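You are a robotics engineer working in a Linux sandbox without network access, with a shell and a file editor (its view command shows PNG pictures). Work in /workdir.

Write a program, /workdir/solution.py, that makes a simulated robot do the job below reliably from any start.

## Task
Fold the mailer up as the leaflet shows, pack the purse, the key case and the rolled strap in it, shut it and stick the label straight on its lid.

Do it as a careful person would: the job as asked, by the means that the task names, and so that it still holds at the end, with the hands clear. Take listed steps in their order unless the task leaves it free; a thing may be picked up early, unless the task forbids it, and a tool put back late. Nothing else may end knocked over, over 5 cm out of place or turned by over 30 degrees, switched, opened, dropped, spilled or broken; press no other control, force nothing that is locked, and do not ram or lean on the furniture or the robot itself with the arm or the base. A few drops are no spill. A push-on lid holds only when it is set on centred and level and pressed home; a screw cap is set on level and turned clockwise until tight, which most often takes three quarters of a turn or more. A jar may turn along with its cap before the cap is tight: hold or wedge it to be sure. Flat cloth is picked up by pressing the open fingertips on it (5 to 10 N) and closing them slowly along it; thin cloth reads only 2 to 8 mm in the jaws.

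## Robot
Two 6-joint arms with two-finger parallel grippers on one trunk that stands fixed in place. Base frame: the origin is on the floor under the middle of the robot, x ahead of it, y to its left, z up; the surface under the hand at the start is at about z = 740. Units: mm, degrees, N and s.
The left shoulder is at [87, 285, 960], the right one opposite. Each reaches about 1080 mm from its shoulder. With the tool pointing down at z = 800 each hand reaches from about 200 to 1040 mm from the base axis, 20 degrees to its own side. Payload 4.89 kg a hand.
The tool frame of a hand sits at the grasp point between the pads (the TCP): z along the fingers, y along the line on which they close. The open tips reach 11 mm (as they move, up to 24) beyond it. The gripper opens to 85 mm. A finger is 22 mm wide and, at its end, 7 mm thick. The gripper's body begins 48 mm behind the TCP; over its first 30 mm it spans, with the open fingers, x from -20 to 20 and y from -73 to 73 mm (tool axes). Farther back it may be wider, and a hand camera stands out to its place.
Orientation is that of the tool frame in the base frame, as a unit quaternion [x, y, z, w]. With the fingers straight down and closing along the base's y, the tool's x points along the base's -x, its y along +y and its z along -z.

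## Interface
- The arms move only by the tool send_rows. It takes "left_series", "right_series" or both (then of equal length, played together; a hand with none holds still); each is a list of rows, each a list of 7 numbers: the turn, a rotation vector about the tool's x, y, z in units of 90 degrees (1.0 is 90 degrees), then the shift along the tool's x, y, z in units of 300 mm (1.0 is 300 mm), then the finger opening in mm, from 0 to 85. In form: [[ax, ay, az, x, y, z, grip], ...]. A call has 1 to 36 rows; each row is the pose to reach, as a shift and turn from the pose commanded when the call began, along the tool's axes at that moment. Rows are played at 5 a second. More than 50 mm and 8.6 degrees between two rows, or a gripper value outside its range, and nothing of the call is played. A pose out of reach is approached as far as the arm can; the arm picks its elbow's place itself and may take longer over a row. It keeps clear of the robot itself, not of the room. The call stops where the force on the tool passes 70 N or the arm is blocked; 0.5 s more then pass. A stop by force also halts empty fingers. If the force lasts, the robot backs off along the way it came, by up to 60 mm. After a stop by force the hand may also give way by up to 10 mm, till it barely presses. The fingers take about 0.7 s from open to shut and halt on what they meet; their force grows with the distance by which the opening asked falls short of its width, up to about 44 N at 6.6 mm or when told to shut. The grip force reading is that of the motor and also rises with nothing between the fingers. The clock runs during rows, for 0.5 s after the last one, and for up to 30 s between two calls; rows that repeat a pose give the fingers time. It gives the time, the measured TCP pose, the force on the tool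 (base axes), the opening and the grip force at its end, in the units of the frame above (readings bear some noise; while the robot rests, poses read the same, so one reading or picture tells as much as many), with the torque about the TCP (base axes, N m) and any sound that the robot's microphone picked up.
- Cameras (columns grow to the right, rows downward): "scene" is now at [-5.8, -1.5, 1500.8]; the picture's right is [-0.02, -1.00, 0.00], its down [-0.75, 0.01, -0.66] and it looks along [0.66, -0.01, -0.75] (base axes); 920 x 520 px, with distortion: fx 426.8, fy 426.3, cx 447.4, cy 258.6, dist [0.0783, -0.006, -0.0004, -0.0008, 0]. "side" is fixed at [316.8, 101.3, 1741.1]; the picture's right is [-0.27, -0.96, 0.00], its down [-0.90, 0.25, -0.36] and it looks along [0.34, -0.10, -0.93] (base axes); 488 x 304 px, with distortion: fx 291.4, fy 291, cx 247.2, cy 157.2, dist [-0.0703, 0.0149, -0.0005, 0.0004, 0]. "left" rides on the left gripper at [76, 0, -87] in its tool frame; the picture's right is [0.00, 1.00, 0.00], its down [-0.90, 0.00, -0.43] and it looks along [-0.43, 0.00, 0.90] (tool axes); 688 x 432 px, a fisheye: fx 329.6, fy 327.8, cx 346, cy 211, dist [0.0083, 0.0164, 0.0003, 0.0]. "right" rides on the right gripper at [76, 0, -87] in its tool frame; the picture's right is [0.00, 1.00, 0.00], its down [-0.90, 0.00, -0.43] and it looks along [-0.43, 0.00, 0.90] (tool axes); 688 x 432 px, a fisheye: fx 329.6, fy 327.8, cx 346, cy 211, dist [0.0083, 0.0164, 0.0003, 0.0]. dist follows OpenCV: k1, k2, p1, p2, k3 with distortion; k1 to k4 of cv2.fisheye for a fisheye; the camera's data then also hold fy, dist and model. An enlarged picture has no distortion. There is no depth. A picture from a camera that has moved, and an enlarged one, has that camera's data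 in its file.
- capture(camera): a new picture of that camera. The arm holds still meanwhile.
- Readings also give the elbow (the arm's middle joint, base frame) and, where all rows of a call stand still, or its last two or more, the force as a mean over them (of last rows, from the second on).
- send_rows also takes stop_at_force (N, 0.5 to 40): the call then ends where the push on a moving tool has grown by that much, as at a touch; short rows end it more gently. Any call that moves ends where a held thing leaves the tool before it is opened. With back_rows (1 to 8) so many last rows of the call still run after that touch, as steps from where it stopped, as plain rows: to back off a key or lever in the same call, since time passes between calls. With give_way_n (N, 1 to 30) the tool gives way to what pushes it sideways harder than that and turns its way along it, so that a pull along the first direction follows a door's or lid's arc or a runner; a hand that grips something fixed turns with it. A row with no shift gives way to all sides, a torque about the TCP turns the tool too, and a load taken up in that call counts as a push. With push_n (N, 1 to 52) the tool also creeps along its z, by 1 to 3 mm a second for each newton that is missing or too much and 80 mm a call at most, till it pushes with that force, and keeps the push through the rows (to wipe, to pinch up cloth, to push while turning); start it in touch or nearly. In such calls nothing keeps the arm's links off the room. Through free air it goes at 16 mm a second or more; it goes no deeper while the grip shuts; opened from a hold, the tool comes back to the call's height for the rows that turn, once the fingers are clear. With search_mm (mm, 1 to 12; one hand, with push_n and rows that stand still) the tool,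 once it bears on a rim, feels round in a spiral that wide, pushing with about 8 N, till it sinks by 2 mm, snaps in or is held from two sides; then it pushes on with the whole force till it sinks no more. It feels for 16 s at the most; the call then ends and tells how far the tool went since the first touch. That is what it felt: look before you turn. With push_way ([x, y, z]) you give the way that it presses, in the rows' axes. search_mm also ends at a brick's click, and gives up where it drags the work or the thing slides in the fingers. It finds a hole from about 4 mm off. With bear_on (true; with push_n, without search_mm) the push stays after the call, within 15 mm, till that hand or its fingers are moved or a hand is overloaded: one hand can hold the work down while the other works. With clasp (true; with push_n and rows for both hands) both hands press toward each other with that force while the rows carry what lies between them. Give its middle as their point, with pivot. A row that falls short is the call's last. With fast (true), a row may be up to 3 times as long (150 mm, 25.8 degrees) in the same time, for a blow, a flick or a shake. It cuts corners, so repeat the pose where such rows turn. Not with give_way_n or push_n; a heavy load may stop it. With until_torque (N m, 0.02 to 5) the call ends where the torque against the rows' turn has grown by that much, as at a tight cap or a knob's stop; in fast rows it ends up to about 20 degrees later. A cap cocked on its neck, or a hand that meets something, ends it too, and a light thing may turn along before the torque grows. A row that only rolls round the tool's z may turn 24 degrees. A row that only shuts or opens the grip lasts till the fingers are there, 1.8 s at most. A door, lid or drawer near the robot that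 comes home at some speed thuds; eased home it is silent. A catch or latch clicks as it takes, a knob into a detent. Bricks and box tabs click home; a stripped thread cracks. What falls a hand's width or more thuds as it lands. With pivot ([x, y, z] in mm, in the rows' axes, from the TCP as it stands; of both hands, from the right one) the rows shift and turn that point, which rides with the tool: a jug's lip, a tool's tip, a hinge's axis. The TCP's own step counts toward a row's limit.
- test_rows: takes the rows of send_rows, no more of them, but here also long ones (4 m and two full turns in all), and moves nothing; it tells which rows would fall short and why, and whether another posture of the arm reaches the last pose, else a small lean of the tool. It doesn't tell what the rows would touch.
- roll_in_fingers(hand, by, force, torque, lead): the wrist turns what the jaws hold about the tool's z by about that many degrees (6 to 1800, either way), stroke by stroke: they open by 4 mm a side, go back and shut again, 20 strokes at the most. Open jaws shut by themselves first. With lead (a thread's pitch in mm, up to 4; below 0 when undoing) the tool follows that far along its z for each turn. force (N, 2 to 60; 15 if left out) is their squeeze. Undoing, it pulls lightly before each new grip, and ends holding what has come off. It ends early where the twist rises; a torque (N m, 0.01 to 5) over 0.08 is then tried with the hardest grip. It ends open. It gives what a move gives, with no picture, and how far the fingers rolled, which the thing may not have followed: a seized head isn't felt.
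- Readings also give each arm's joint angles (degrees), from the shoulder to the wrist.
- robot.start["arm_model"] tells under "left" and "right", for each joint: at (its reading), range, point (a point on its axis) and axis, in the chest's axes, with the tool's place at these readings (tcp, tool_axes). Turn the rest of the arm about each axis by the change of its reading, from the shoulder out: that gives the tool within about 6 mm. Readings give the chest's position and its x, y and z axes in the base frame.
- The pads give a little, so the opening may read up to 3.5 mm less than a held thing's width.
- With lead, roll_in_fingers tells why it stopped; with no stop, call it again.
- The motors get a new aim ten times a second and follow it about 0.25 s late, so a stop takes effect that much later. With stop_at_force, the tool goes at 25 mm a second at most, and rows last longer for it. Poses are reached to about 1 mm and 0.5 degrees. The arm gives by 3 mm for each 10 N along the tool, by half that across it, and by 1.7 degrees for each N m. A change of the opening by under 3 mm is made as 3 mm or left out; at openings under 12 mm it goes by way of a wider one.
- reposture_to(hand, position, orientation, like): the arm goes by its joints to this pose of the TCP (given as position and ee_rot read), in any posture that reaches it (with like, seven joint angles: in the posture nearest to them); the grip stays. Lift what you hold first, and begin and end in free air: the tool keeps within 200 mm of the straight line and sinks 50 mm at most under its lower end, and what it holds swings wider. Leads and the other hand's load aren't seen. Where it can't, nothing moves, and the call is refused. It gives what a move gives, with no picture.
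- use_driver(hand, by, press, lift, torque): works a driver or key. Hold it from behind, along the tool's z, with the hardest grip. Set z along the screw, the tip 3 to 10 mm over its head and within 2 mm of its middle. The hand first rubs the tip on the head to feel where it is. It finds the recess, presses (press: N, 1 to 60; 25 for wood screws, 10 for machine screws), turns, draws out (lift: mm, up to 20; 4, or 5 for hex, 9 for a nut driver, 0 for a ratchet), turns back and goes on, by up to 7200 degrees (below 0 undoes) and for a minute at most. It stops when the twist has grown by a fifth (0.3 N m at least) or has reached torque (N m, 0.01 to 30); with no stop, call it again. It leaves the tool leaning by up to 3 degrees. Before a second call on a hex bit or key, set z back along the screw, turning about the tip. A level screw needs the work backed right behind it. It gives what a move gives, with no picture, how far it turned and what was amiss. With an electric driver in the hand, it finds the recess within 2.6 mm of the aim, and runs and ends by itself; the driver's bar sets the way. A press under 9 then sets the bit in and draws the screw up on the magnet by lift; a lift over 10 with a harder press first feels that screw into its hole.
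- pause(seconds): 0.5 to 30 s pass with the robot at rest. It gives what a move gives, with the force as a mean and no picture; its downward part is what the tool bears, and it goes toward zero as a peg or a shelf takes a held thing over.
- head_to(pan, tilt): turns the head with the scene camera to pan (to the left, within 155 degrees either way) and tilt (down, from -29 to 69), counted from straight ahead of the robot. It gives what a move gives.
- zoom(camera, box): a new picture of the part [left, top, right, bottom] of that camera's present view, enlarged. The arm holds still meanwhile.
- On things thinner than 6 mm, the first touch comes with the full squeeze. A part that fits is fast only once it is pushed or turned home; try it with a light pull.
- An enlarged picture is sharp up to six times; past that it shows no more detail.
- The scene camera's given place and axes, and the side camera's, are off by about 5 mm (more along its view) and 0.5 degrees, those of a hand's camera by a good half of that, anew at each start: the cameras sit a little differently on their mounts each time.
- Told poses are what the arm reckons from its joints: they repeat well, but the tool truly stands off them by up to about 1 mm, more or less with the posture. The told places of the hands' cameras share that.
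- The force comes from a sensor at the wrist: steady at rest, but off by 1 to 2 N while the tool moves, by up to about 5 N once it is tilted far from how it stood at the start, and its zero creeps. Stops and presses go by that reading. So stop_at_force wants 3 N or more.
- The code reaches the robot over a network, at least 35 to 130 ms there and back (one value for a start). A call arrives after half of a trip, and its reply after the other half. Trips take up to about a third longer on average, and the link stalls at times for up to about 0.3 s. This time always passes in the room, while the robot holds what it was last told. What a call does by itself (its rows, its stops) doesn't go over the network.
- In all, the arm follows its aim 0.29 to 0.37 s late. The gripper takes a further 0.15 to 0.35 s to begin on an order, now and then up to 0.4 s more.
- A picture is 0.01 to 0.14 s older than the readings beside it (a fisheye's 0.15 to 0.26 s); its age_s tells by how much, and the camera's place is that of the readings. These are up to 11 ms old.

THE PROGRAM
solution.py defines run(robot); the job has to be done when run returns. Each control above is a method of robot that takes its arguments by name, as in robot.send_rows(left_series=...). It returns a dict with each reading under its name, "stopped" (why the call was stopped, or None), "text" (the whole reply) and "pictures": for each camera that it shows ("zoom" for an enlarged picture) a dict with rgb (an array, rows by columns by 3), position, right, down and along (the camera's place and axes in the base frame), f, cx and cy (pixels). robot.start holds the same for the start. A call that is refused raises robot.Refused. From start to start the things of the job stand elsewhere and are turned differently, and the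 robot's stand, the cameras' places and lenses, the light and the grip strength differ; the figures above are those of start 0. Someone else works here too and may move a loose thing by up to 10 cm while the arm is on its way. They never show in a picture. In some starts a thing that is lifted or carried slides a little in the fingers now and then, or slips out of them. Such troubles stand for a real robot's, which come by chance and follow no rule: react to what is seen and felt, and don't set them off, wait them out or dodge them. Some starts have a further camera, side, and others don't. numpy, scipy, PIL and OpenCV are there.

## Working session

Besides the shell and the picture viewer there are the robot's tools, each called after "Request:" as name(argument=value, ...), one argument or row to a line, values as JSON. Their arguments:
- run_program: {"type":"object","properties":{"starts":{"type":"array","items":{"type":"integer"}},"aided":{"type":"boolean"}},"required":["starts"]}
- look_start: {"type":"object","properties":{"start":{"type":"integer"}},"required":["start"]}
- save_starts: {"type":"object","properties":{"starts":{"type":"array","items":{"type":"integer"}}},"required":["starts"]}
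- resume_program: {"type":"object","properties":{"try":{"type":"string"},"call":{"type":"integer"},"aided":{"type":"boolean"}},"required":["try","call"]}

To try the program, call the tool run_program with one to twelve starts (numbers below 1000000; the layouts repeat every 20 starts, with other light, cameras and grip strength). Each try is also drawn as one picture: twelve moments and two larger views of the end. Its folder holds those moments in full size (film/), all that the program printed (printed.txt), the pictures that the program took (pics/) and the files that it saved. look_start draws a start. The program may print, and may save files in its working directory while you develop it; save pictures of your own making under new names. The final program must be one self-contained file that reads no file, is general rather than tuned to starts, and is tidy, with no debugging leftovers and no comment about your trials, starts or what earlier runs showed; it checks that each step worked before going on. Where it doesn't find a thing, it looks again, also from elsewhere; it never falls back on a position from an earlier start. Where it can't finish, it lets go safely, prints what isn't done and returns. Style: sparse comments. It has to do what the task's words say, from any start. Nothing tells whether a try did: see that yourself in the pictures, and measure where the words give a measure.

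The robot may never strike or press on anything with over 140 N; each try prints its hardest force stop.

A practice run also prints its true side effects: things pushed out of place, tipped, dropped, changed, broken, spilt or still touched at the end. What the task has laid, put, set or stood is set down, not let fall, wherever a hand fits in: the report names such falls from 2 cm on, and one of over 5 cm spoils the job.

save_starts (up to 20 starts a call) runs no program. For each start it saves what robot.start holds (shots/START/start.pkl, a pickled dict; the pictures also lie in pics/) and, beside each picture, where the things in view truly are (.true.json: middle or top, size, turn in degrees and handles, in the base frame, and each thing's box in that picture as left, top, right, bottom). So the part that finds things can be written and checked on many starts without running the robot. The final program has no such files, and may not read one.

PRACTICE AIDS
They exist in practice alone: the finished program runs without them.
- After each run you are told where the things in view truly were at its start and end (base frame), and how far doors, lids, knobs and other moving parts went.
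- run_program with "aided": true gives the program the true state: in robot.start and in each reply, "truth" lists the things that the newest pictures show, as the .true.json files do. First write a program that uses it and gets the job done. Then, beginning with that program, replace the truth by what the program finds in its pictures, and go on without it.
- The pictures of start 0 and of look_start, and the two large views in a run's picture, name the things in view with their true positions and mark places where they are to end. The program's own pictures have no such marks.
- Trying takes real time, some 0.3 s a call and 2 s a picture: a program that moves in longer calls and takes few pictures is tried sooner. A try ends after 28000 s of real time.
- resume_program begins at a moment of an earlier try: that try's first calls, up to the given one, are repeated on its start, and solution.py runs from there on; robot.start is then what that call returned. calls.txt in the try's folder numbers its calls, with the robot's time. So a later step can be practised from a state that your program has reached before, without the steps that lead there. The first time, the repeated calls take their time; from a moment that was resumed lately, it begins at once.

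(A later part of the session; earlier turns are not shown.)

```bash
cd /workdir && cat src/g_job.py
```

```text
# ---------------------------------------------------------------- the job

Item = namedtuple("Item", "colour outline height width turn spot lean tilt")
ITEMS = {
    "purse": Item("red", oblong(53.5, 46.5, 5), 17, 50, 90, (-38, -14), 0, 9),
    "key case": Item("blue", oblong(70.5, 32.8, 5), 16, 72, 0, (0, 33), -25, 0),
    "rolled strap": Item("tan", oblong(50, 50, 25), 20, 52, None, (35, -15), 0, -9),
}
BOARD, FEEDER = 9, 75
LABEL, LABEL_SPOT = oblong(80, 46), np.array([20.0, 0, 0])
# name: colour, shape, height at which it is sought, least score
THINGS = {"board": ("wood", prism(oblong(130, 260), BOARD), BOARD, 0.25),
          "label": ("white", prism(LABEL, FEEDER), FEEDER, 0.55),
          **{name: (item.colour, prism(item.outline, BOARD + 3, BOARD + item.height), 20, 0.33)
             for name, item in ITEMS.items()}}
STILL = [(None,)] * 3


def check(condition, complaint):
    if not condition:
        raise Trouble(complaint)


class Job:
    def __init__(self, robot):
        self.robot = robot
        self.rig = Rig(robot)
        self.eyes = Eyes(self.rig)
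        self.folds = {}
        self.locked = set()
        self.holder = 0
        self.edge = None
        self.places = {}
        self.skew = None

    # ------------------------------------------------------------ looking

    def in_table_frame(self, paths):
        place = self.rig.place
        self.rig.set_frame(0, 0, -90)
        try:
            self.rig.move(paths)
        finally:
            self.rig.set_frame(*place)

    def park(self):
        rig = self.rig
        rig.move({h: [([*rig.tip(h)[:2], max(rig.tip(h)[2], 240)],)] for h in HANDS})
        self.in_table_frame({h: [([s * 420, 540, 310], stance(), 0)] for s, h in HAND.items()})

    def views(self):
        """Pictures of the whole table, each taken from another place than the last."""
        yield self.eyes.capture("scene")
        for s, hand in HAND.items():
            self.in_table_frame({hand: [([s * 170, 600, 310], stance(), 85), *STILL]})
            view = self.eyes.capture(hand)
            self.park()
            yield view

    def find(self, name, colour, shape, height, least, yaws=np.arange(-180, 0, 4)):
        for view in self.views():
            place, score = search(view, colour, shape, np.array([680, 0, 0]), (350, 620), yaws, 4, height)
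            if score > least:
                return place
        raise Trouble(f"the {name} is nowhere to be seen")

    def find_all(self, names):
        self.park()
        yaws = self.rig.place[2] + np.arange(-80, 81, 4)
        self.rig.set_frame(*self.find("mailer", "green", mailer(self.folds), CARD, 0.4, yaws))
        self.look()
        self.places = {name: self.find(name, *THINGS[name]) for name in names}

    def look(self):
        """Makes the mailer's present place the frame, and measures those of its big folds that are still loose."""
        free = [name for name in ("front", "back", "left outer", "right outer", "tuck")
                if name in self.folds and name not in self.locked]
        shapes = [mailer(self.folds, free), *[mailer(self.folds, free, ["front"])] * ("front" in self.folds)]
        prior = np.r_[self.rig.place, [self.folds[name] for name in free]]
        for _ in range(3):
            view = self.eyes.zoom("scene", np.vstack(shapes[0](prior, UP))[::10], 45)
            rough = search(view, "green", shapes[0], prior, 120, prior[2] + np.arange(-30, 31, 3), 4, CARD)[0]
            place, share = max((refine(view, "green", shapes, p) for p in (prior, rough)), key=lambda fit: fit[1])
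            moved, prior = np.linalg.norm(place[:2] - prior[:2]), place
            if moved < 25:
                break
        check(share > 0.3, "the mailer doesn't look as it should")
        self.rig.set_frame(*place[:3])
        self.folds.update(zip(free, place[3:]))
        return view

    def expect(self, name, usual, least):
        """Checks that a fold has stayed, by its cut edge."""
        self.folds[name] = usual
        angle = fold_angle(self.look(), self.rig.place, self.folds, name)
        check(angle is not None and angle >= least, f"the {name} fold hasn't stayed")

    def survey(self):
        rig, eyes = self.rig, self.eyes
        self.park()
        eyes.balance("scene", eyes.capture("scene"), grid(np.r_[600:860:8], np.r_[-520:520:8], TABLE))
        self.find_all(())
        place = rig.place
        points = np.vstack(mailer({})(place, UP))[::10]
        looks = [("scene", eyes.zoom("scene", points))]
        x, y = np.clip(placed(place, [0, 53, 0])[:2], (480, -60), (640, 60))
        for s, hand in HAND.items():
            for roll in (s, -s):
                self.in_table_frame({hand: [([84 * roll - y, x, 230], stance(90 * roll), 85), *STILL]})
                looks.append((hand, eyes.zoom(hand, points)))
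            eyes.balance(hand, looks[-1][1], placed(place, grid(np.r_[-205:-144:6, 145:206:6], np.r_[70:260:6], 0)))
            looks[-2][1].tint = looks[-1][1].tint
            self.park()
        check(eyes.calibrate(looks, place), "the cameras don't agree on the blank's place")
        rough = table_edge(eyes.capture("scene"), np.arange(300, place[0] - 50, 1.5), np.arange(-600, 600, 5.0))[0]
        view = eyes.zoom("scene", [[rough, y, TABLE] for y in (-330, 330)], 30)
        self.edge = table_edge(view, rough + np.arange(-15, 15, 0.5), np.arange(-330, 330, 3.0))
        self.find_all(THINGS)

    # ------------------------------------------------------------ placing the mailer

    def room(self, cloud, place):
        """Clearance between points in the mailer's frame and the things on either side."""
        points, board, label = placed(place, cloud) - UP * TABLE, self.places["board"], self.places["label"]
        feeder = np.r_[placed(label, [0, 48, 0])[:2], label[2]]
        return min((np.abs((points - [*at[:2], 0]) @ turn(UP, at[2])) - half).max(1).min()
                   for at, half in ((board, (65, 130, BOARD)), (board, (40, 115, 30)), (feeder, (60, 71, FEEDER + 1))))

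    def spot(self, inset, way, wanted, near, skews=(0,)):
        """A place `inset` from the table's edge and close to y = `near` with room for the mailer and a hand's way."""
        x, slope = self.edge
        cloud = np.vstack([card_points(self.folds), swept(way)])
        cloud = cloud[cloud[:, 2] < FEEDER + wanted]

        def merit(option):
            skew, place = option
            return min(self.room(cloud, place), wanted) - 0.3 * abs(skew) - 0.02 * abs(place[1] - near)
        return max([(skew, np.array([x + inset + slope * y, y, skew - 90 - np.degrees(slope)]))
                    for y in np.arange(-140, 180, 4) for skew in skews], key=merit)[1]

    def square(self):
        """Slides the blank under the fingertips of both hands until its front wall overhangs the table's edge."""
        rig = self.rig
        goal = self.spot(80.5, back_way()[:8], 20, np.clip(rig.place[1], -30, 90))
        for _ in range(7):
            shift, spin = rig.local(goal)
            if abs(shift[0]) < 7 and abs(shift[1]) < 3 and abs(spin) < 1.5:
                return
            rig.move({h: [([s * 125, 0, 95], stance(0, 0, -12), 0)] for s, h in HAND.items()})
            self.look()
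            shift, spin = rig.local(goal)
            rig.move({h: [([s * 125, 0, z], stance(0, 0, -12)) for z in (70, 20, 6, 6)] for s, h in HAND.items()})
            rig.move({h: [(None,)] * 5 for h in HANDS}, push_n=10, push_way=-UP)
            n = int((np.linalg.norm(shift) + 2.3 * abs(spin)) / 12) + 2
            steps = [(shift * f, turn(UP, spin * f)) for f in 1.2 * np.r_[1:n + 1, n] / n]
            rig.move({h: [(t + Q @ rig.tip(h), Q @ rig.attitude(h)) for t, Q in steps] for h in HANDS},
                     push_n=10, push_way=-UP)
            rig.move({h: [(rig.tip(h) + UP * 10,), (rig.tip(h) + UP * 90,)] for h in HANDS})
            rig.set_frame(*goal)
            self.look()
        raise Trouble("the blank can't be squared up")

    def aside(self, s):
        return [s * 200, -80, 130], stance(), 0

    def release(self):
        s, self.holder = self.holder, 0
        if s:
            tip = self.rig.tip(HAND[s])
            self.rig.go(HAND[s], (tip, None, 10), (tip + [0, -2, 0], None, 28), *STILL[1:], (tip + [s * 15, -4, 70],),
                        self.aside(s))

    def hold(self, s, u=45, height=22, lean=15, opening=44):
        """Pinches the front wall with one hand and leaves the other free."""
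        if self.holder == s:
            return
        rig, hand = self.rig, HAND[s]
        rig.go(hand, self.aside(s))
        self.release()
        self.look()
        at = np.array([s * u, -54, height])
        rig.go(hand, (at + [s * 15, -5, 75], stance(90 * s, lean * s), opening), (at + [0, (24 - opening) / 5, 0],),
               (at, None, 10), (at, None, 0), *STILL)
        check(0.8 < rig.width(hand) < 6, "the front wall isn't between the fingers")
        self.holder = s

    def carry(self, goal):
        """Slides the mailer along by its front wall."""
        rig, s = self.rig, self.holder
        for _ in range(4):
            shift, spin = rig.local(goal)
            if abs(shift[0]) < 6 and abs(shift[1]) < 3 and abs(spin) < 2.5:
                return
            Q = turn(UP, spin)
            slipped = rig.move({h: [(shift + Q @ rig.tip(h), Q @ rig.attitude(h)), *STILL[1:]] for h in HANDS},
                               step=20, swing=4, carrying=True)
            check(not slipped and rig.width(HAND[s]) > 0.8, "the mailer slipped from the fingers")
            rig.set_frame(*goal)
            self.look()
        raise Trouble("the mailer doesn't follow the hand")

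    def make_room(self, s, way, near=None, skews=(0,)):
        """Has the other hand hold the mailer at the table's edge, where one hand can go a way."""
        self.hold(-s)
        self.carry(self.spot(26.5, way, 14, self.rig.place[1] if near is None else near, skews))

    # ------------------------------------------------------------ folding

    def crease_back(self):
        """The lid can't be picked off the table, so the floor is tipped up instead and then rocked down."""
        rig = self.rig
        self.square()
        rig.go("right", *under(floor_way(0), 95)[:2])
        rig.press("left", -20, 88, stance(-90, -10, 16), 25)
        rig.go("right", under(floor_way(0), 0)[2], *map(floor_way, np.r_[0:86:5, 88, 80:29:-10]),
               (floor_way(30)[0] + [0, -50, 0],))
        rig.lift("left", 110)
        rig.go("left", ([-45, 35, 110], stance()),
               *[(about_back(a, np.array([-45, 22, CARD])) + UP * (3 + 9 * np.sin(np.radians(a))),)
                 for a in np.r_[56:-1:-7, 0]])
        rig.bear("left", 25)
        rig.lift("left", 70)
        rig.move({h: [self.aside(s)] for s, h in HAND.items()})
        self.folds["back"] = 35
        self.look()
        check(self.folds["back"] > 29, "the back crease hasn't taken")

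    def fold_front(self):
        rig, way = self.rig, front_way()
        self.square()
        rig.go("right", *under(way[0], 70)[:2])
        rig.press("left", -45, 22, stance(0, -12), 40)
        rig.go("right", under(way[0], 0)[2], *way)
        rig.wait(10)
        rig.go("right", *way[-2:7:-2], (way[7][0] + [0, -30, 30],), ([130, -100, 130], stance(0, 20, -20)))
        rig.lift("left", 90)
        self.expect("front", 86, 76)

    def fold_back(self):
        rig, way = self.rig, back_way()
        start, R = way[0]
        rig.go("right", ([170, 0, 170], R), ([170, 100, 170],), (start + [70, 0, 50],))
        rig.press("left", -175, 0, stance(-90, -12), 35)
        rig.go("right", (start + [35, 0, 0],), *way)
        rig.wait(12)
        rig.go("right", *way[-4:17:-1], *way[15:5:-2], (way[7][0] + [90, 0, 20],), ([200, -20, 170], stance()),
               self.aside(1))
        rig.lift("left", 110)
        self.folds["back"] = 88
        self.look()
        check(self.folds["back"] > 80, "the back wall doesn't stand")

    def fold_front_ear(self, s):
        way = front_ear_way(s)
        self.make_room(s, way)
        self.rig.go(HAND[s], *way, self.aside(s))
        self.expect(SIDE[s] + " front ear", 85, 72)

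    def fold_back_ear(self, s):
        self.make_room(s, back_ear_way(s, 85), skews=(-12, -6, 0, 6, 12))
        self.rig.go(HAND[s], *back_ear_way(s, min(self.folds["back"], 88) - 2), self.aside(s))
        self.expect(SIDE[s] + " back ear", 85, 72)

    def stand_back(self, s):
        """Folding its ears leans the back wall out; it is pressed upright again by a wing."""
        self.hold(-s)
        R = stance(0, 25 * s)
        way = sweep(SIDE[s] + " wing", "back", np.r_[min(self.folds["back"], 85) - 15:88:6, 88], (s * 114, 180), R)
        out = way[0][0] + [s * 55, 0, 10]
        self.rig.go(HAND[s], ([s * 175, 20, 125], R), (out,), *way, *way[-3::-2], (out,), ([s * 175, 20, 125],),
                    self.aside(s))
        self.look()
        check(81 < self.folds["back"] < 93, "the back wall isn't upright")

    def raise_side(self, s):
        # Where the table is near, the wrist clears its own shoulder only close to the middle.
        near = s * max(s * self.rig.place[1], 425 - self.edge[0])
        self.make_room(s, raise_way(s), near)
        self.rig.go(HAND[s], *raise_way(s), self.aside(s))
        self.folds[SIDE[s] + " outer"] = 38
        self.look()
        check(self.folds[SIDE[s] + " outer"] > 31, "the side hasn't stayed up")

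    def roll_in(self, s):
        rig, hand = self.rig, HAND[s]
        self.make_room(s, roll_way(s))
        rig.go(hand, *roll_way(s))
        rig.go(hand, astride(s, 44, -3, 10, out=97), astride(s, 36, -7, 22, out=96), astride(s, 26, -12, 32),
               astride(s, 17.5, -14, 35), (None,), step=5, swing=3)
        rig.go(hand, astride(s, 13, 0, 30), astride(s, 13, 0, 24), astride(s, 9.5, 0, 24, 7), *STILL[1:],
               step=5, swing=3)
        rig.go(hand, astride(s, 9.5, 0, 53, 7), step=3)
        rig.go(hand, astride(s, 9.5, 0, 46, 7), astride(s, 9.5, 0, 46, 24), (None,), astride(s, 9.5, 0, -25, 24))
        check(rig.clicks, "the tabs haven't clicked home")
        rig.go(hand, ([s * 86, 0, 75], stance(0, 8 * s), 0), ([s * 86, 0, 61],), (None,))
        rig.go(hand, *STILL * 10, push_n=20, push_way=-UP)
        rig.go(hand, (rig.tip(hand) + UP * 40,), self.aside(s))
        side = [name for name in ERECT if name.startswith(SIDE[s])]
        self.folds.update(dict.fromkeys(["front", *side], 90))
        self.locked.update(["front", *side])
        self.look()
        rig.clicks = 0

    def set_back(self):
        self.hold(self.holder or 1)
        self.carry(self.spot(max(70, 500 - self.edge[0]), wing_way(-1) + wing_way(1), 45, 10))
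        self.release()
        self.find_all(self.places)

    # ------------------------------------------------------------ packing

    def resting_height(self, place):
        board = self.places["board"]
        if (np.abs(np.r_[place[:2] - board[:2], 0] @ turn(UP, board[2]))[:2] < (65, 130)).all():
< truncated lines 317-340 >
... ([*goal, rig.tip("left")[2]],), step=8, push_n=4, push_way=-UP)
        rig.lift("left", 110)
        self.find_all(self.places)

    def grasp(self, name, depth):
        """Takes an item with the left fingertips at `depth` over its underside."""
        rig, item, place = self.rig, ITEMS[name], self.places[name]

        def pose(rise):
            shift, yaw = rig.local(place)
            spin = 0 if item.turn is None else wrap(yaw + item.turn, 180)
            return shift + UP * (self.resting_height(place) + depth + rise), turn(UP, spin) @ stance(0, 0, item.lean)

        for _ in range(3):
            rig.go("left", (*pose(85), min(85, item.width + 24)), *STILL[1:])
            before, (place, share) = place, self.sight(item, place, self.resting_height(place))
            check(share > 0.4, f"the {name} isn't where it was")
            if np.linalg.norm(place[:2] - before[:2]) < 12:
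                break
        rig.go("left", pose(55), pose(25))
        check(not rig.go("left", pose(0), stop_at_force=8), f"the fingers came down on the {name}")
        rig.go("left", (None, None, item.width - 9), *STILL)
        check(abs(rig.width("left") - item.width + 2) < 6, f"the {name} isn't between the fingers")

    def bring(self, name, *waypoints, **options):
        stopped = self.rig.go("left", *waypoints, carrying=True, **options) or ""
        check("held thing" not in stopped and self.rig.width("left") > ITEMS[name].width - 8,
              f"the {name} slipped from the fingers")

    def put_in(self, name):
        rig, item = self.rig, ITEMS[name]
        R, depth = stance(0, 0, item.lean), 6 - 0.04 * item.lean
        gate, over = np.array([-215, -25, 90]), np.array([item.spot[0] * 0.7, -14, 90])
        rig.go("left", (gate + UP * 55, R))
        self.grasp(name, depth)
        home, grasp = rig.tip("left"), rig.attitude("left")
        self.bring(name, (home + UP * 30,), ([*home[:2], 90],), (gate, R), (over,), *STILL[1:])
        held, share = self.sight(item, np.r_[placed(rig.place, over)[:2], 0], over[2] - depth, 45)
        slide = (rig.local(held)[0] - over) * [0, share > 0.3, 0]
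        # Tilting about the outer edge sets that edge down first and keeps the hand off the side wall.
        T = turn([0, 1, 0], item.tilt)
        edge = np.array([item.spot[0] + np.sign(item.tilt) * (item.width / 2 - 4), item.spot[1], CARD])
        to = edge + T @ ([*item.spot, depth + CARD] - edge) - [0, max(slide[1], -5), 0]
        if share > 0.3 and -8 < slide[1] < 18:
            self.bring(name, ([over[0], min(to[1], -10), 85], T @ R), (to + [-to[0] * 0.15, 0, 30],), (to + UP * 6,),
                       (to - UP * 4,), stop_at_force=4)
        if rig.tip("left")[2] > to[2] + 22:
            self.bring(name, (over, R), (gate,), ([*home[:2], 90], grasp), (home - grasp @ R.T @ slide + UP * 30,))
            raise Trouble(f"the {name} sits askew in the fingers")
        rig.go("left", (rig.tip("left") + UP, None, rig.width("left") + 6), *STILL, (to + T @ UP * 30,),
               (over + [0, 0, 20], R), (None, None, 85), *STILL[1:])
        self.places[name], share = self.sight(item, np.r_[placed(rig.place, [*item.spot, 0])[:2], 0], CARD)
        rig.go("left", (gate + UP * 15,))
        check(share > 0.25, f"the {name} isn't to be seen in the box")

    def pack(self, name):
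        if not self.lies_packed(name) and (np.abs(self.rig.local(self.places[name])[0][:2]) < (170, 110)).all():
            self.nudge(name)
        if not self.lies_packed(name):
            self.put_in(name)
        check(self.lies_packed(name), f"the {name} doesn't lie in the box")
        self.look()
        del self.places[name]

    # ------------------------------------------------------------ shutting

    def hold_packed(self, s):
        self.hold(s, u=28, height=28, lean=20, opening=30)

    def fold_tuck(self):
        rig = self.rig
        self.hold_packed(-1)
        self.look()
        now = self.folds.get("tuck", 0)
        rig.go("right", (*on_tuck(now, 75), 40), on_tuck(now), (None, None, 10), (None, None, 0), *STILL)
        check(0.8 < rig.width("right") < 6, "the tuck flap isn't between the fingers")
        rig.go("right", *map(on_tuck, np.r_[np.linspace(now, 92, 14), np.linspace(85, 50, 6)]), (None, None, 24),
               *STILL[1:], on_tuck(50, 70))
        rig.go("right", ([200, 0, 200], stance(), 0))
        self.expect("tuck", 42, 33)

    def fold_wing(self, s):
        rig, way = self.rig, wing_way(s)
        self.hold_packed(-s)
        self.look()
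        start, R = way[0]
        rig.go(HAND[s], ([s * 190, 0, 150], R, 0), (start + [s * 55, 15, 10],), (start + [0, 10, 0],), *way)
        rig.wait(4)
        rig.go(HAND[s], *way[-3:5:-2], (way[6][0] + [s * 50, 0, 20],), self.aside(s))
        self.expect(SIDE[s] + " wing", 95, 90)

    def reopen(self):
        """The tuck curls only against a lid that resists, so a half shut lid is pushed back by the tuck's edge."""
        rig = self.rig
        way = [(on_panel("tuck", {**ERECT, "lid": a, "tuck": 44}, 0, 262) + [0, -11, -18],)
               for a in np.r_[self.folds["lid"]:-34:-6, -25:26:10]]
        rig.go("right", ([200, -95, 200], stance(0, 15), 0), ([0, -95, 200],))
        rig.press("left", -92, 0, stance(0, -30), 20, LID_TOP + 2)
        rig.go("right", (way[0][0] - [0, 10, 0],), *way, ([0, -60, 220],), ([200, -80, 220],), self.aside(1))
        rig.go("left", (rig.tip("left") + [-15, 0, 25],), self.aside(-1))
        self.folds["lid"] = 0
        self.locked -= {"back", "tuck"}

    def shut(self):
        rig = self.rig
        self.release()
        if 12 < self.folds.get("lid", 0) < 66:
            self.reopen()
        self.look()
        way, R = shut_way(), stance(-90, -32, 38)
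        stop = touching("back", ERECT, (0, 90), R)
        rig.move({"right": [([60, -40, 240], stance(90, 0, 10), 40), (way[0][0] + [0, 8, 25], way[0][1])],
                  "left": [([-190, 20, 130], None, 0), ([-170, 120, 110], R), (stop + [-25, 22, 15],),
                           (stop + [0, 5, 0],), (stop + [0, -4, 0],)]})
        rig.go("right", *way[:-4], step=10)
        for deeper in (0, 3, 6):
            # The hand is borne up where the tuck comes down on the front wall.
            rig.go("right", *[(p + [0, deeper, 0], *rest) for p, *rest in way[-5:]], (None,), step=10)
            if rig.force("right")[2] < 11:
                rig.go("right", on_lid(70, -22, 66), *STILL[1:], step=3)
                rig.go("right", on_lid(80, -24, 70), on_lid(90, -26, 72), on_lid(95, -26, 72), step=5)
                rig.wait(10)
                break
        tip = rig.tip("right")
        rig.move({"right": [(tip + UP * 8,), ([0, -50, 100],), ([0, -50, 230],), ([200, -80, 230], stance()),
                            self.aside(1), *STILL[1:]],
                  "left": [(stop + [-25, 22, 15],), ([-170, 120, 130],), self.aside(-1)]})
        self.folds.update({"back": 90, "lid": 90, "tuck": 92, "left wing": 92, "right wing": 92})
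        self.locked.update(["back", "tuck"])
        self.look()
        lid = lid_angle(self.eyes.zoom("right", placed(rig.place, [[0, 0, 70]]), 110), rig.place, self.folds)
        if lid < 84:
            self.folds.update(lid=lid, tuck=44)
            raise Trouble("the lid hasn't stayed down")

    # ------------------------------------------------------------ labelling

    def take_label(self):
        """Pinches the edge that overhangs the feeder and peels it up. Gives the skew of the fingers on it."""
        rig, shape = self.rig, prism(LABEL, FEEDER)
        rough = self.find("label", *THINGS["label"])
        place, share = refine(self.eyes.zoom("scene", placed(rough, [[0, 0, FEEDER]]), 70), "white", [shape], rough)
        check(share > 0.6, "the label isn't clear to see")
        rig.set_frame(*place)
        at, up = np.array([0, -9, FEEDER - 3.0]), [0, 23, FEEDER] + turn([1, 0, 0], -32) @ [0, -33, 0]
        rig.go("right", ([0, -20, 160], stance(90, 0, -40), 30))
        for skew in (0, -12, 12, -24, 24, -36, 36):
            R = level(32, skew)
            way = [(at - R[:, 2] * 30, R), (at - R[:, 2] * 12,), (at,), (None,)]
            rows = rig.series("right", rig.rows("right", [*way, (up,), (up + [0, -5, 25],)], 150, 25))
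            if "fall short" not in self.robot.test_rows(right_series=rows)["text"]:
                break
        else:
            raise Trouble("the label is out of reach")
        rig.go("right", *way)
        rig.go("right", (at + [0, 1, 9],), (up - UP * 3, None, 10), *STILL[1:], step=4)
        rig.go("right", (up, None, 0), *STILL)
        rig.go("right", (up + [0, -5, 25],), (up + [0, -5, 40],), step=8)
        return skew

    def sight_label(self, camera, shape, height):
        """The label's shift and turn from its spot on the lid."""
        rig = self.rig
        spot = np.r_[placed(rig.place, LABEL_SPOT)[:2], rig.place[2]]
        view = self.eyes.zoom(camera, placed(spot, [[0, 0, height]]), 70)
        rough = search(view, "white", shape, spot, 30, spot[2] + np.arange(-30, 31, 3), 1.5, height)[0]
        place, share = refine(view, "white", [shape], rough, (5, 3, 2))
        shift, spin = rig.local(place)
        return shift - LABEL_SPOT, spin, share

    def lay_label(self):
        """Its glue clings to the lower finger, so the left hand holds the far part down while the right lets go."""
        rig = self.rig
        self.park()
        self.look()
        box = rig.place
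        if self.skew is None:
            try:
                self.skew = self.take_label()
            finally:
                rig.set_frame(*box)
        far, slope = LABEL_SPOT + [0, 23, LID_TOP], turn([1, 0, 0], -30)
        touch, hold = far + slope @ [0, -33, 0], far + [0, -12, 3]
        rig.move({"right": [(touch + UP * 60, level(30, self.skew)), (touch + UP * 12,), *STILL[1:]],
                  "left": [([-100, 80, 150], stance(0, 0, 30), 44), (hold + [0, 35, 45],)]})
        rim = (np.c_[LABEL, 0 * LABEL[:, 0]] - [0, 23, 0]) @ slope.T + [0, 23, LID_TOP + 12]
        for _ in range(3):
            shift, spin, share = self.sight_label("left", lambda place, eye: [placed(place, rim)], LID_TOP + 23)
            if share < 0.25:
                self.skew = None
                raise Trouble("the label isn't in the fingers")
            Q = turn(UP, -spin)
            touch = LABEL_SPOT + Q @ (touch - LABEL_SPOT - shift)
            rig.go("right", (touch + UP * 12, Q @ rig.attitude("right")), *STILL[1:])
            if abs(spin) < 1 and np.linalg.norm(shift) < 2:
                break
        low = touch + [0, -2, -7]
        rig.go("right", (touch,), (low,), (None,), step=2)
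        rig.go("left", (hold + UP * 14,), (hold + UP * 3,), (None,))
        rig.bear("left", 10)
        rig.go("right", (low + [0, -2.5, 4.3], None, 10), *STILL)
        rig.shift("right", [0, -24, 3], step=3)
        rig.go("right", ([30, -40, 110],), ([170, -40, 150], stance(90, 10), 0))
        rig.lift("left", 75)
        self.places = {}

    def smooth_label(self):
        rig, u = self.rig, LABEL_SPOT[0]
        for v in (0, -15):
            rig.go("left", ([u, v, 75], stance(), 44), ([u, v, LID_TOP + 3],), (None,))
            rig.bear("left", 10, 4)
            rig.lift("left", 75)
        rig.go("left", ([-90, 0, 90], stance(-90, -20), 0), ([-90, 0, 65],), (None,))
        rig.bear("left", 18)
        for v in (15, 0, -15):
            rig.go("right", ([u - 32, v, 80], stance(0, 12)), ([u - 32, v, LID_TOP + 3],), (None,))
            rig.go("right", *[(None,)] * 4, ([u + 32, v, LID_TOP + 3],), step=8, push_n=8, push_way=-UP)
            rig.lift("right", 80)
        rig.go("right", self.aside(1))
        rig.lift("left", 130)
        self.park()
        self.look()
        shift, spin, share = self.sight_label("scene", prism(LABEL, LID_TOP), LID_TOP)
        check(share > 0.7 and abs(spin) < 5 and np.linalg.norm(shift) < 15, "the label isn't flat and straight")

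    # ------------------------------------------------------------ the whole

    def steps(self):
        return [("survey the table", self.survey),
                ("crease the back", self.crease_back),
                ("fold up the front wall", self.fold_front),
                ("fold up the back wall", self.fold_back),
                ("fold in the right front ear", self.fold_front_ear, 1),
                ("fold in the right back ear", self.fold_back_ear, 1),
                ("fold in the left front ear", self.fold_front_ear, -1),
                ("fold in the left back ear", self.fold_back_ear, -1),
                ("stand the back wall upright", self.stand_back, -1),
                ("raise the left side", self.raise_side, -1),
                ("raise the right side", self.raise_side, 1),
                ("roll in the right side", self.roll_in, 1),
                ("roll in the left side", self.roll_in, -1),
                ("move the box back from the edge", self.set_back),
                *[(f"pack the {name}", self.pack, name) for name in ITEMS],
                ("fold the tuck flap", self.fold_tuck),
                ("fold the right wing", self.fold_wing, 1),
                ("fold the left wing", self.fold_wing, -1),
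                ("shut the lid", self.shut),
                ("lay the label on the lid", self.lay_label),
                ("rub the label down", self.smooth_label)]

    def withdraw(self):
        """Sets down or lets go of what the hands hold, and takes them clear."""
        rig, self.holder = self.rig, 0
        for hand in HANDS:
            rig.resync(hand)
            width = rig.width(hand)
            if width > rig.grip[hand] + 3 and width > 15:
                rig.go(hand, ([*rig.tip(hand)[:2], 4],), stop_at_force=4, carrying=True)
            if width > rig.grip[hand] + 0.8:
                rig.go(hand, (None, None, min(85, max(24, width + 8))), *STILL)
        rig.move({h: [(rig.tip(h) - rig.attitude(h)[:, 2] * 70,)] for h in HANDS})
        self.park()

    def attempt(self, name, step, *args):
        """Tries a step a few times, finding everything anew after each failure."""
        for again in range(6 if step == self.pack else 4):
            try:
                if again and self.edge:
                    self.find_all(self.places)
                step(*args)
                return True
            except (Trouble, self.robot.Refused) as trouble:
                print(f"Trying to {name}: {trouble}")
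            try:
                self.withdraw()
            except (Trouble, self.robot.Refused) as trouble:
                print(f"Taking the hands clear: {trouble}")
        return False


def run(robot):
    job = Job(robot)
    steps = job.steps()
    for n, step in enumerate(steps):
        if not job.attempt(*step):
            print("Not done:", ", ".join(name for name, *_ in steps[n:]))
            return
    print("The mailer is folded, packed, shut and labelled.")
```

```bash
cd /workdir && sed -n 310,345p src/g_job.py; cat src/a_base.py src/b_model.py src/c_rig.py
```

```text
        self.find_all(self.places)

    # ------------------------------------------------------------ packing

    def resting_height(self, place):
        board = self.places["board"]
        if (np.abs(np.r_[place[:2] - board[:2], 0] @ turn(UP, board[2]))[:2] < (65, 130)).all():
            return BOARD
        return CARD if (np.abs(self.rig.local(place)[0][:2]) < (85, 53)).all() else 0

    def sight(self, item, place, rest, span=110):
        """An item's place as the left hand sees it near where it is expected, and the share of it that fits."""
        shape = prism(item.outline, rest + 2.5, rest + item.height)
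        view = self.eyes.zoom("left", placed(place, [[0, 0, rest]]), max(span, 60))
        rough = search(view, item.colour, shape, place, span, np.arange(-180, 0, 6), 2.5, rest + 10)[0]
        return refine(view, item.colour, [shape], rough, (5, 4, 3))

    def lies_packed(self, name):
        shift, yaw = self.rig.local(self.places[name])
        return (np.abs(ITEMS[name].outline @ turn(UP, yaw)[:2, :2].T + shift[:2]) < (88, 56)).all()

    def nudge(self, name):
        """Drags an item that lies against the box's wall to where it is packed or can be taken."""
        rig, item = self.rig, ITEMS[name]
        at = rig.local(self.places[name])[0]
        within = (np.abs(at[:2]) < (90, 54)).all()
        R = stance(0, 0, -20) if within else stance(90 * np.sign(at[0]), 15 * np.sign(at[0]))
        rig.go("left", (at + UP * 110, R, 0))
        rig.go("left", (at + UP * 10,), stop_at_force=3)
        goal = item.spot if within else (200 * np.sign(at[0]), at[1])
        rig.go("left", *STILL, ([*goal, rig.tip("left")[2]],), step=8, push_n=4, push_way=-UP)
        rig.lift("left", 110)
        self.find_all(self.places)

    def grasp(self, name, depth):
        """Takes an item with the left fingertips at `depth` over its underside."""
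"""Fold a roll-end mailer, pack it, shut it and label it with two arms.

Work is planned in the mailer's frame: u to the right, v toward the lid, w up from the table.
"""
import copy
import re
from collections import namedtuple

import cv2
import numpy as np
from scipy.spatial.transform import Rotation

HANDS = ("left", "right")
HAND = {-1: "left", 1: "right"}
SIDE = {-1: "left", 1: "right"}
UP = np.array([0.0, 0.0, 1.0])
TABLE = 740.0


class Trouble(Exception):
    pass


def unit(v):
    v = np.asarray(v, float)
    return v / np.linalg.norm(v)


def turn(axis, degrees):
    return cv2.Rodrigues(unit(axis) * np.radians(degrees))[0]


def wrap(degrees, period=360.0):
    return (degrees + period / 2) % period - period / 2


def stance(roll=0.0, lean_u=0.0, lean_v=0.0):
    """Tool orientation: fingers down, camera toward -v, rolled about w, the wrist then leant along u and v."""
    down = turn(UP, roll) @ np.array([[0.0, -1.0, 0.0], [-1.0, 0.0, 0.0], [0.0, 0.0, -1.0]])
    return Rotation.from_rotvec(np.radians([-lean_v, lean_u, 0.0])).as_matrix() @ down


def tip_reach(grip):
    """How far the fingertips stand beyond the TCP."""
    return np.sqrt(57.5 ** 2 - (37 - (85.4 - grip) / 2) ** 2) - 33


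def finger_points(grip, side):
    """Points on one finger and its links, in tool axes from the middle between the tips."""
    depths = np.r_[0, 0.7, 1.5, 3, 5, 6, 7:95:1.5]
    outer = np.interp(depths, [0, 6, 7, 39, 49, 94], [grip / 2 + 6.5, grip / 2 + 6.5, grip / 2 + 13, grip / 2 + 13,
                                                      30 + 0.42 * grip, 62 + 0.13 * grip])
    wide = np.interp(depths, [0, 0.7, 1.5, 3, 5, 39, 44, 69, 94], [6, 8.5, 9.6, 10.6, 11, 11, 13, 19, 28])
    return np.array([[x * w, side * (grip / 2 + y * (o - grip / 2)), -d]
                     for d, o, w in zip(depths, outer, wide) for x in (-1, 0, 1) for y in (0, 0.5, 1)])


def inside(outline, points):
    """Which points lie in a convex outline."""
    edges = np.roll(outline, -1, 0) - outline
    rel = points[:, None, :] - outline
    cross = edges[:, 0] * rel[..., 1] - edges[:, 1] * rel[..., 0]
    return (cross >= 0).all(1) | (cross <= 0).all(1)


# ---------------------------------------------------------------- the mailer

CARD = 3.0


def mirrored(half):
    return half + [(-u, v) for u, v in half[::-1]]


def build_net():
    """name: (parent, a point of the crease, direction away from the crease, outline), all as the blank lies flat."""
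    net = {
        "floor": (None, (0, 0), (0, 1), mirrored([(93.3, -54), (93.3, 54)])),
        "front": ("floor", (0, -54), (0, -1), mirrored([(89.9, -108.8), (89.9, -54)])),
        "back": ("floor", (0, 54), (0, 1), mirrored([(89.9, 54), (89.9, 109)])),
        "lid": ("back", (0, 109), (0, 1), mirrored([(82, 109), (82, 213.6)])),
        "tuck": ("lid", (0, 213.6), (0, 1), mirrored([(77.3, 213.6), (77.3, 241), (75.4, 249), (70.7, 255.6),
                                                      (63.8, 260.2), (55.4, 262.1)])),
    }
    ear = [(89.9, 57.4), (139.7, 57.4), (139.7, 90.6), (115, 104.7), (89.9, 106.8)]
    parts = {
        "front ear": ("front", 89.9, [(u, -v) for u, v in ear]),
        "back ear": ("back", 89.9, ear),
        "outer": ("floor", 93.3, [(93.3, -55), (148.2, -55), (148.2, 55), (93.3, 55)]),
        "top": ("{} outer", 148.2, [(148.2, -51.3), (155.1, -51.3), (155.1, 51.3), (148.2, 51.3)]),
        "inner": ("{} top", 155.1, [(155.1, -51.2), (208, -48.3), (208, 48.3), (155.1, 51.2)]),
        "wing": ("lid", 82, [(82, 111), (95.5, 115.7), (104.4, 122.3), (113.5, 132.4), (121, 143.4), (127.8, 156),
                             (127.8, 191), (82, 206.7)]),
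    }
    for s, side in SIDE.items():
        for name, (parent, crease, outline) in parts.items():
            net[f"{side} {name}"] = (parent.format(side), (s * crease, 0), (s, 0), [(s * u, v) for u, v in outline])
    return {k: (p, np.array([*o, 0.0]), np.array([*d, 0.0]), np.array(e, float)) for k, (p, o, d, e) in net.items()}


NET = build_net()


def panel_pose(name, folds):
    """Rotation and shift that take a panel's flat mid-plane into the mailer's frame."""
    parent, origin, away, _ = NET[name]
    if parent is None:
        return np.eye(3), UP * CARD / 2
    R, t = panel_pose(parent, folds)
    fold = turn(np.cross(away, UP), folds.get(name, 0.0))
    return R @ fold, t + R @ (origin - fold @ origin)


def on_panel(name, folds, u, v, off=0.0):
    R, t = panel_pose(name, folds)
    return R @ [u, v, off] + t


def touching(name, folds, at, R, grip=0.0, finger=0, gap=0.0, also=()):
    """Place of the tips at which the hand bears on a panel's outer face, with a tip (or both) over the flat point `at`."""
    cloud = np.vstack([finger_points(grip, s) for s in ((finger,) if finger else (-1, 1))])
    cloud = cloud[cloud[:, 2] > -40]
    tip = np.array([0, finger * (grip / 2 + 3.2), 0])
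    P, t = panel_pose(name, folds)
    local = (cloud - tip) @ R.T @ P
    over = np.any([inside(NET[n][3], local[:, :2] + at) for n in (name, *also)], axis=0)
    return P @ [*at, -CARD / 2 - gap - local[over, 2].max()] + t - R @ tip


# ---------------------------------------------------------------- moving the hands

class Rig:
    """Moves the fingertips along waypoints (place, orientation, opening) given in a frame on the table."""

    def __init__(self, robot):
        self.robot = robot
        self.reply = robot.start
        self.clicks = 0
        self.set_frame(0, 0, -90)
        self.aim = {h: self.measured(h) for h in HANDS}
        self.grip = {h: float(np.clip(robot.start[h + "_grip_width"], 0, 85)) for h in HANDS}

    def set_frame(self, x, y, yaw):
        self.place = np.array([x, y, yaw], float)
        self.origin, self.axes = np.array([x, y, TABLE]), turn(UP, yaw)

    def local(self, place):
        """Shift and turn from the frame to a place (x, y, yaw) on the table."""
        return self.axes.T @ np.r_[place[:2] - self.place[:2], 0], wrap(place[2] - self.place[2])

    def measured(self, hand):
        return (np.array(self.reply[hand + "_position"], float),
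                Rotation.from_quat(self.reply[hand + "_ee_rot"]).as_matrix())

    def tip(self, hand, measured=False):
        p, R = self.measured(hand) if measured else self.aim[hand]
        return self.axes.T @ (p + R[:, 2] * tip_reach(self.grip[hand]) - self.origin)

    def attitude(self, hand):
        return self.axes.T @ self.aim[hand][1]

    def force(self, hand):
        return self.axes.T @ np.array(self.reply[hand + "_force"])

    def width(self, hand):
        return self.reply[hand + "_grip_width"]

    def resync(self, hand, loaded=False):
        p, R = self.measured(hand)
        load = R.T @ np.array(self.reply[hand + "_force"])
        self.aim[hand] = (p - R @ (load * [0.15, 0.15, 0.3]) * loaded, R)

    def rows(self, hand, waypoints, step, swing):
        tip, R, grip = self.tip(hand), self.attitude(hand), self.grip[hand]
        out = []
        for point in waypoints:
            to, R1, grip1 = (*point, None, None)[:3]
            to = tip if to is None else np.asarray(to, float)
            R1 = R if R1 is None else R1
            grip1 = grip if grip1 is None else float(grip1)
            spin = Rotation.from_matrix(R.T @ R1).as_rotvec()
            span = np.linalg.norm(to - tip) + abs(tip_reach(grip1) - tip_reach(grip))
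            n = max(1, int(np.ceil(max(span / step, np.degrees(np.linalg.norm(spin)) / swing) - 1e-6)))
            for f in np.arange(1, n + 1) / n:
                Ri = self.axes @ R @ Rotation.from_rotvec(spin * f).as_matrix()
                g = grip + (grip1 - grip) * f
                out.append((self.origin + self.axes @ (tip + (to - tip) * f) - Ri[:, 2] * tip_reach(g), Ri, g))
            tip, R, grip = to, R1, grip1
        return out

    def series(self, hand, rows):
        p0, R0 = self.aim[hand]
        return [[*(Rotation.from_matrix(R0.T @ R).as_rotvec() / (np.pi / 2)).tolist(),
                 *(R0.T @ (p - p0) / 300).tolist(), float(g)] for p, R, g in rows]

    def move(self, paths, step=44.0, swing=8.3, carrying=False, **options):
        """paths: hand -> waypoints, played together. Returns why the move stopped early, if it did."""
        plans = {h: self.rows(h, w, step, swing) for h, w in paths.items()}
        count = max(map(len, plans.values()))
        for rows in plans.values():
            rows += [rows[-1]] * (count - len(rows))
        if "push_way" in options:
            options["push_way"] = (self.attitude(next(iter(plans))).T @ unit(options["push_way"])).tolist()
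        done = 0
        while done < count:
            chunk = {h: rows[done:done + 36] for h, rows in plans.items()}
            self.note(self.robot.send_rows(**{h + "_series": self.series(h, r) for h, r in chunk.items()}, **options))
            stopped, short = self.reply["stopped"], "out of reach" in self.reply["text"]
            for h, rows in chunk.items():
                self.aim[h], self.grip[h] = rows[-1][:2], rows[-1][2]
                if stopped or short or "push_n" in options:
                    self.resync(h, loaded="push_n" in options)
            if stopped and "held thing" in stopped and not carrying:
                # Fingertips that only bear on the card count as holding it: go on from where the hands are.
                row = int(re.search(r"row (\d+)", stopped).group(1))
                gaps = [max(np.linalg.norm(rows[i][0] - self.aim[h][0]) for h, rows in chunk.items())
                        for i in range(row)]
                done += max(1, row - 1 - int(np.argmin(gaps[::-1])))
            elif short or (stopped and "passed its limit" in stopped) or (stopped and "block" in stopped):
                raise Trouble(stopped or "a pose was out of reach")
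            elif stopped:
                return stopped
            else:
                done += 36
        return None

    def note(self, reply):
        self.reply = {**self.reply, **reply}
        self.clicks += sum(line.count("click") for line in reply["text"].splitlines() if line.startswith("heard"))

    def go(self, hand, *waypoints, **options):
        return self.move({hand: waypoints}, **options)

    def shift(self, hand, by, **options):
        return self.go(hand, (self.tip(hand) + by,), **options)

    def bear(self, hand, newtons, rows=6):
        self.go(hand, *[(None,)] * rows, push_n=newtons, push_way=-UP, bear_on=True)

    def press(self, hand, u, v, R, newtons, height=CARD):
        """Holds the card down with the shut fingers."""
        self.go(hand, ([u, v, height + 65], R, 0), ([u, v, height + 17],), ([u, v, height + 3],), (None,))
        self.bear(hand, newtons)

    def lift(self, hand, height):
        self.resync(hand)
        self.go(hand, (self.tip(hand) + UP * 15,), ([*self.tip(hand)[:2], height],), (None,), (None,))
        self.resync(hand)

    def wait(self, seconds):
        self.note(self.robot.pause(seconds=seconds))
```

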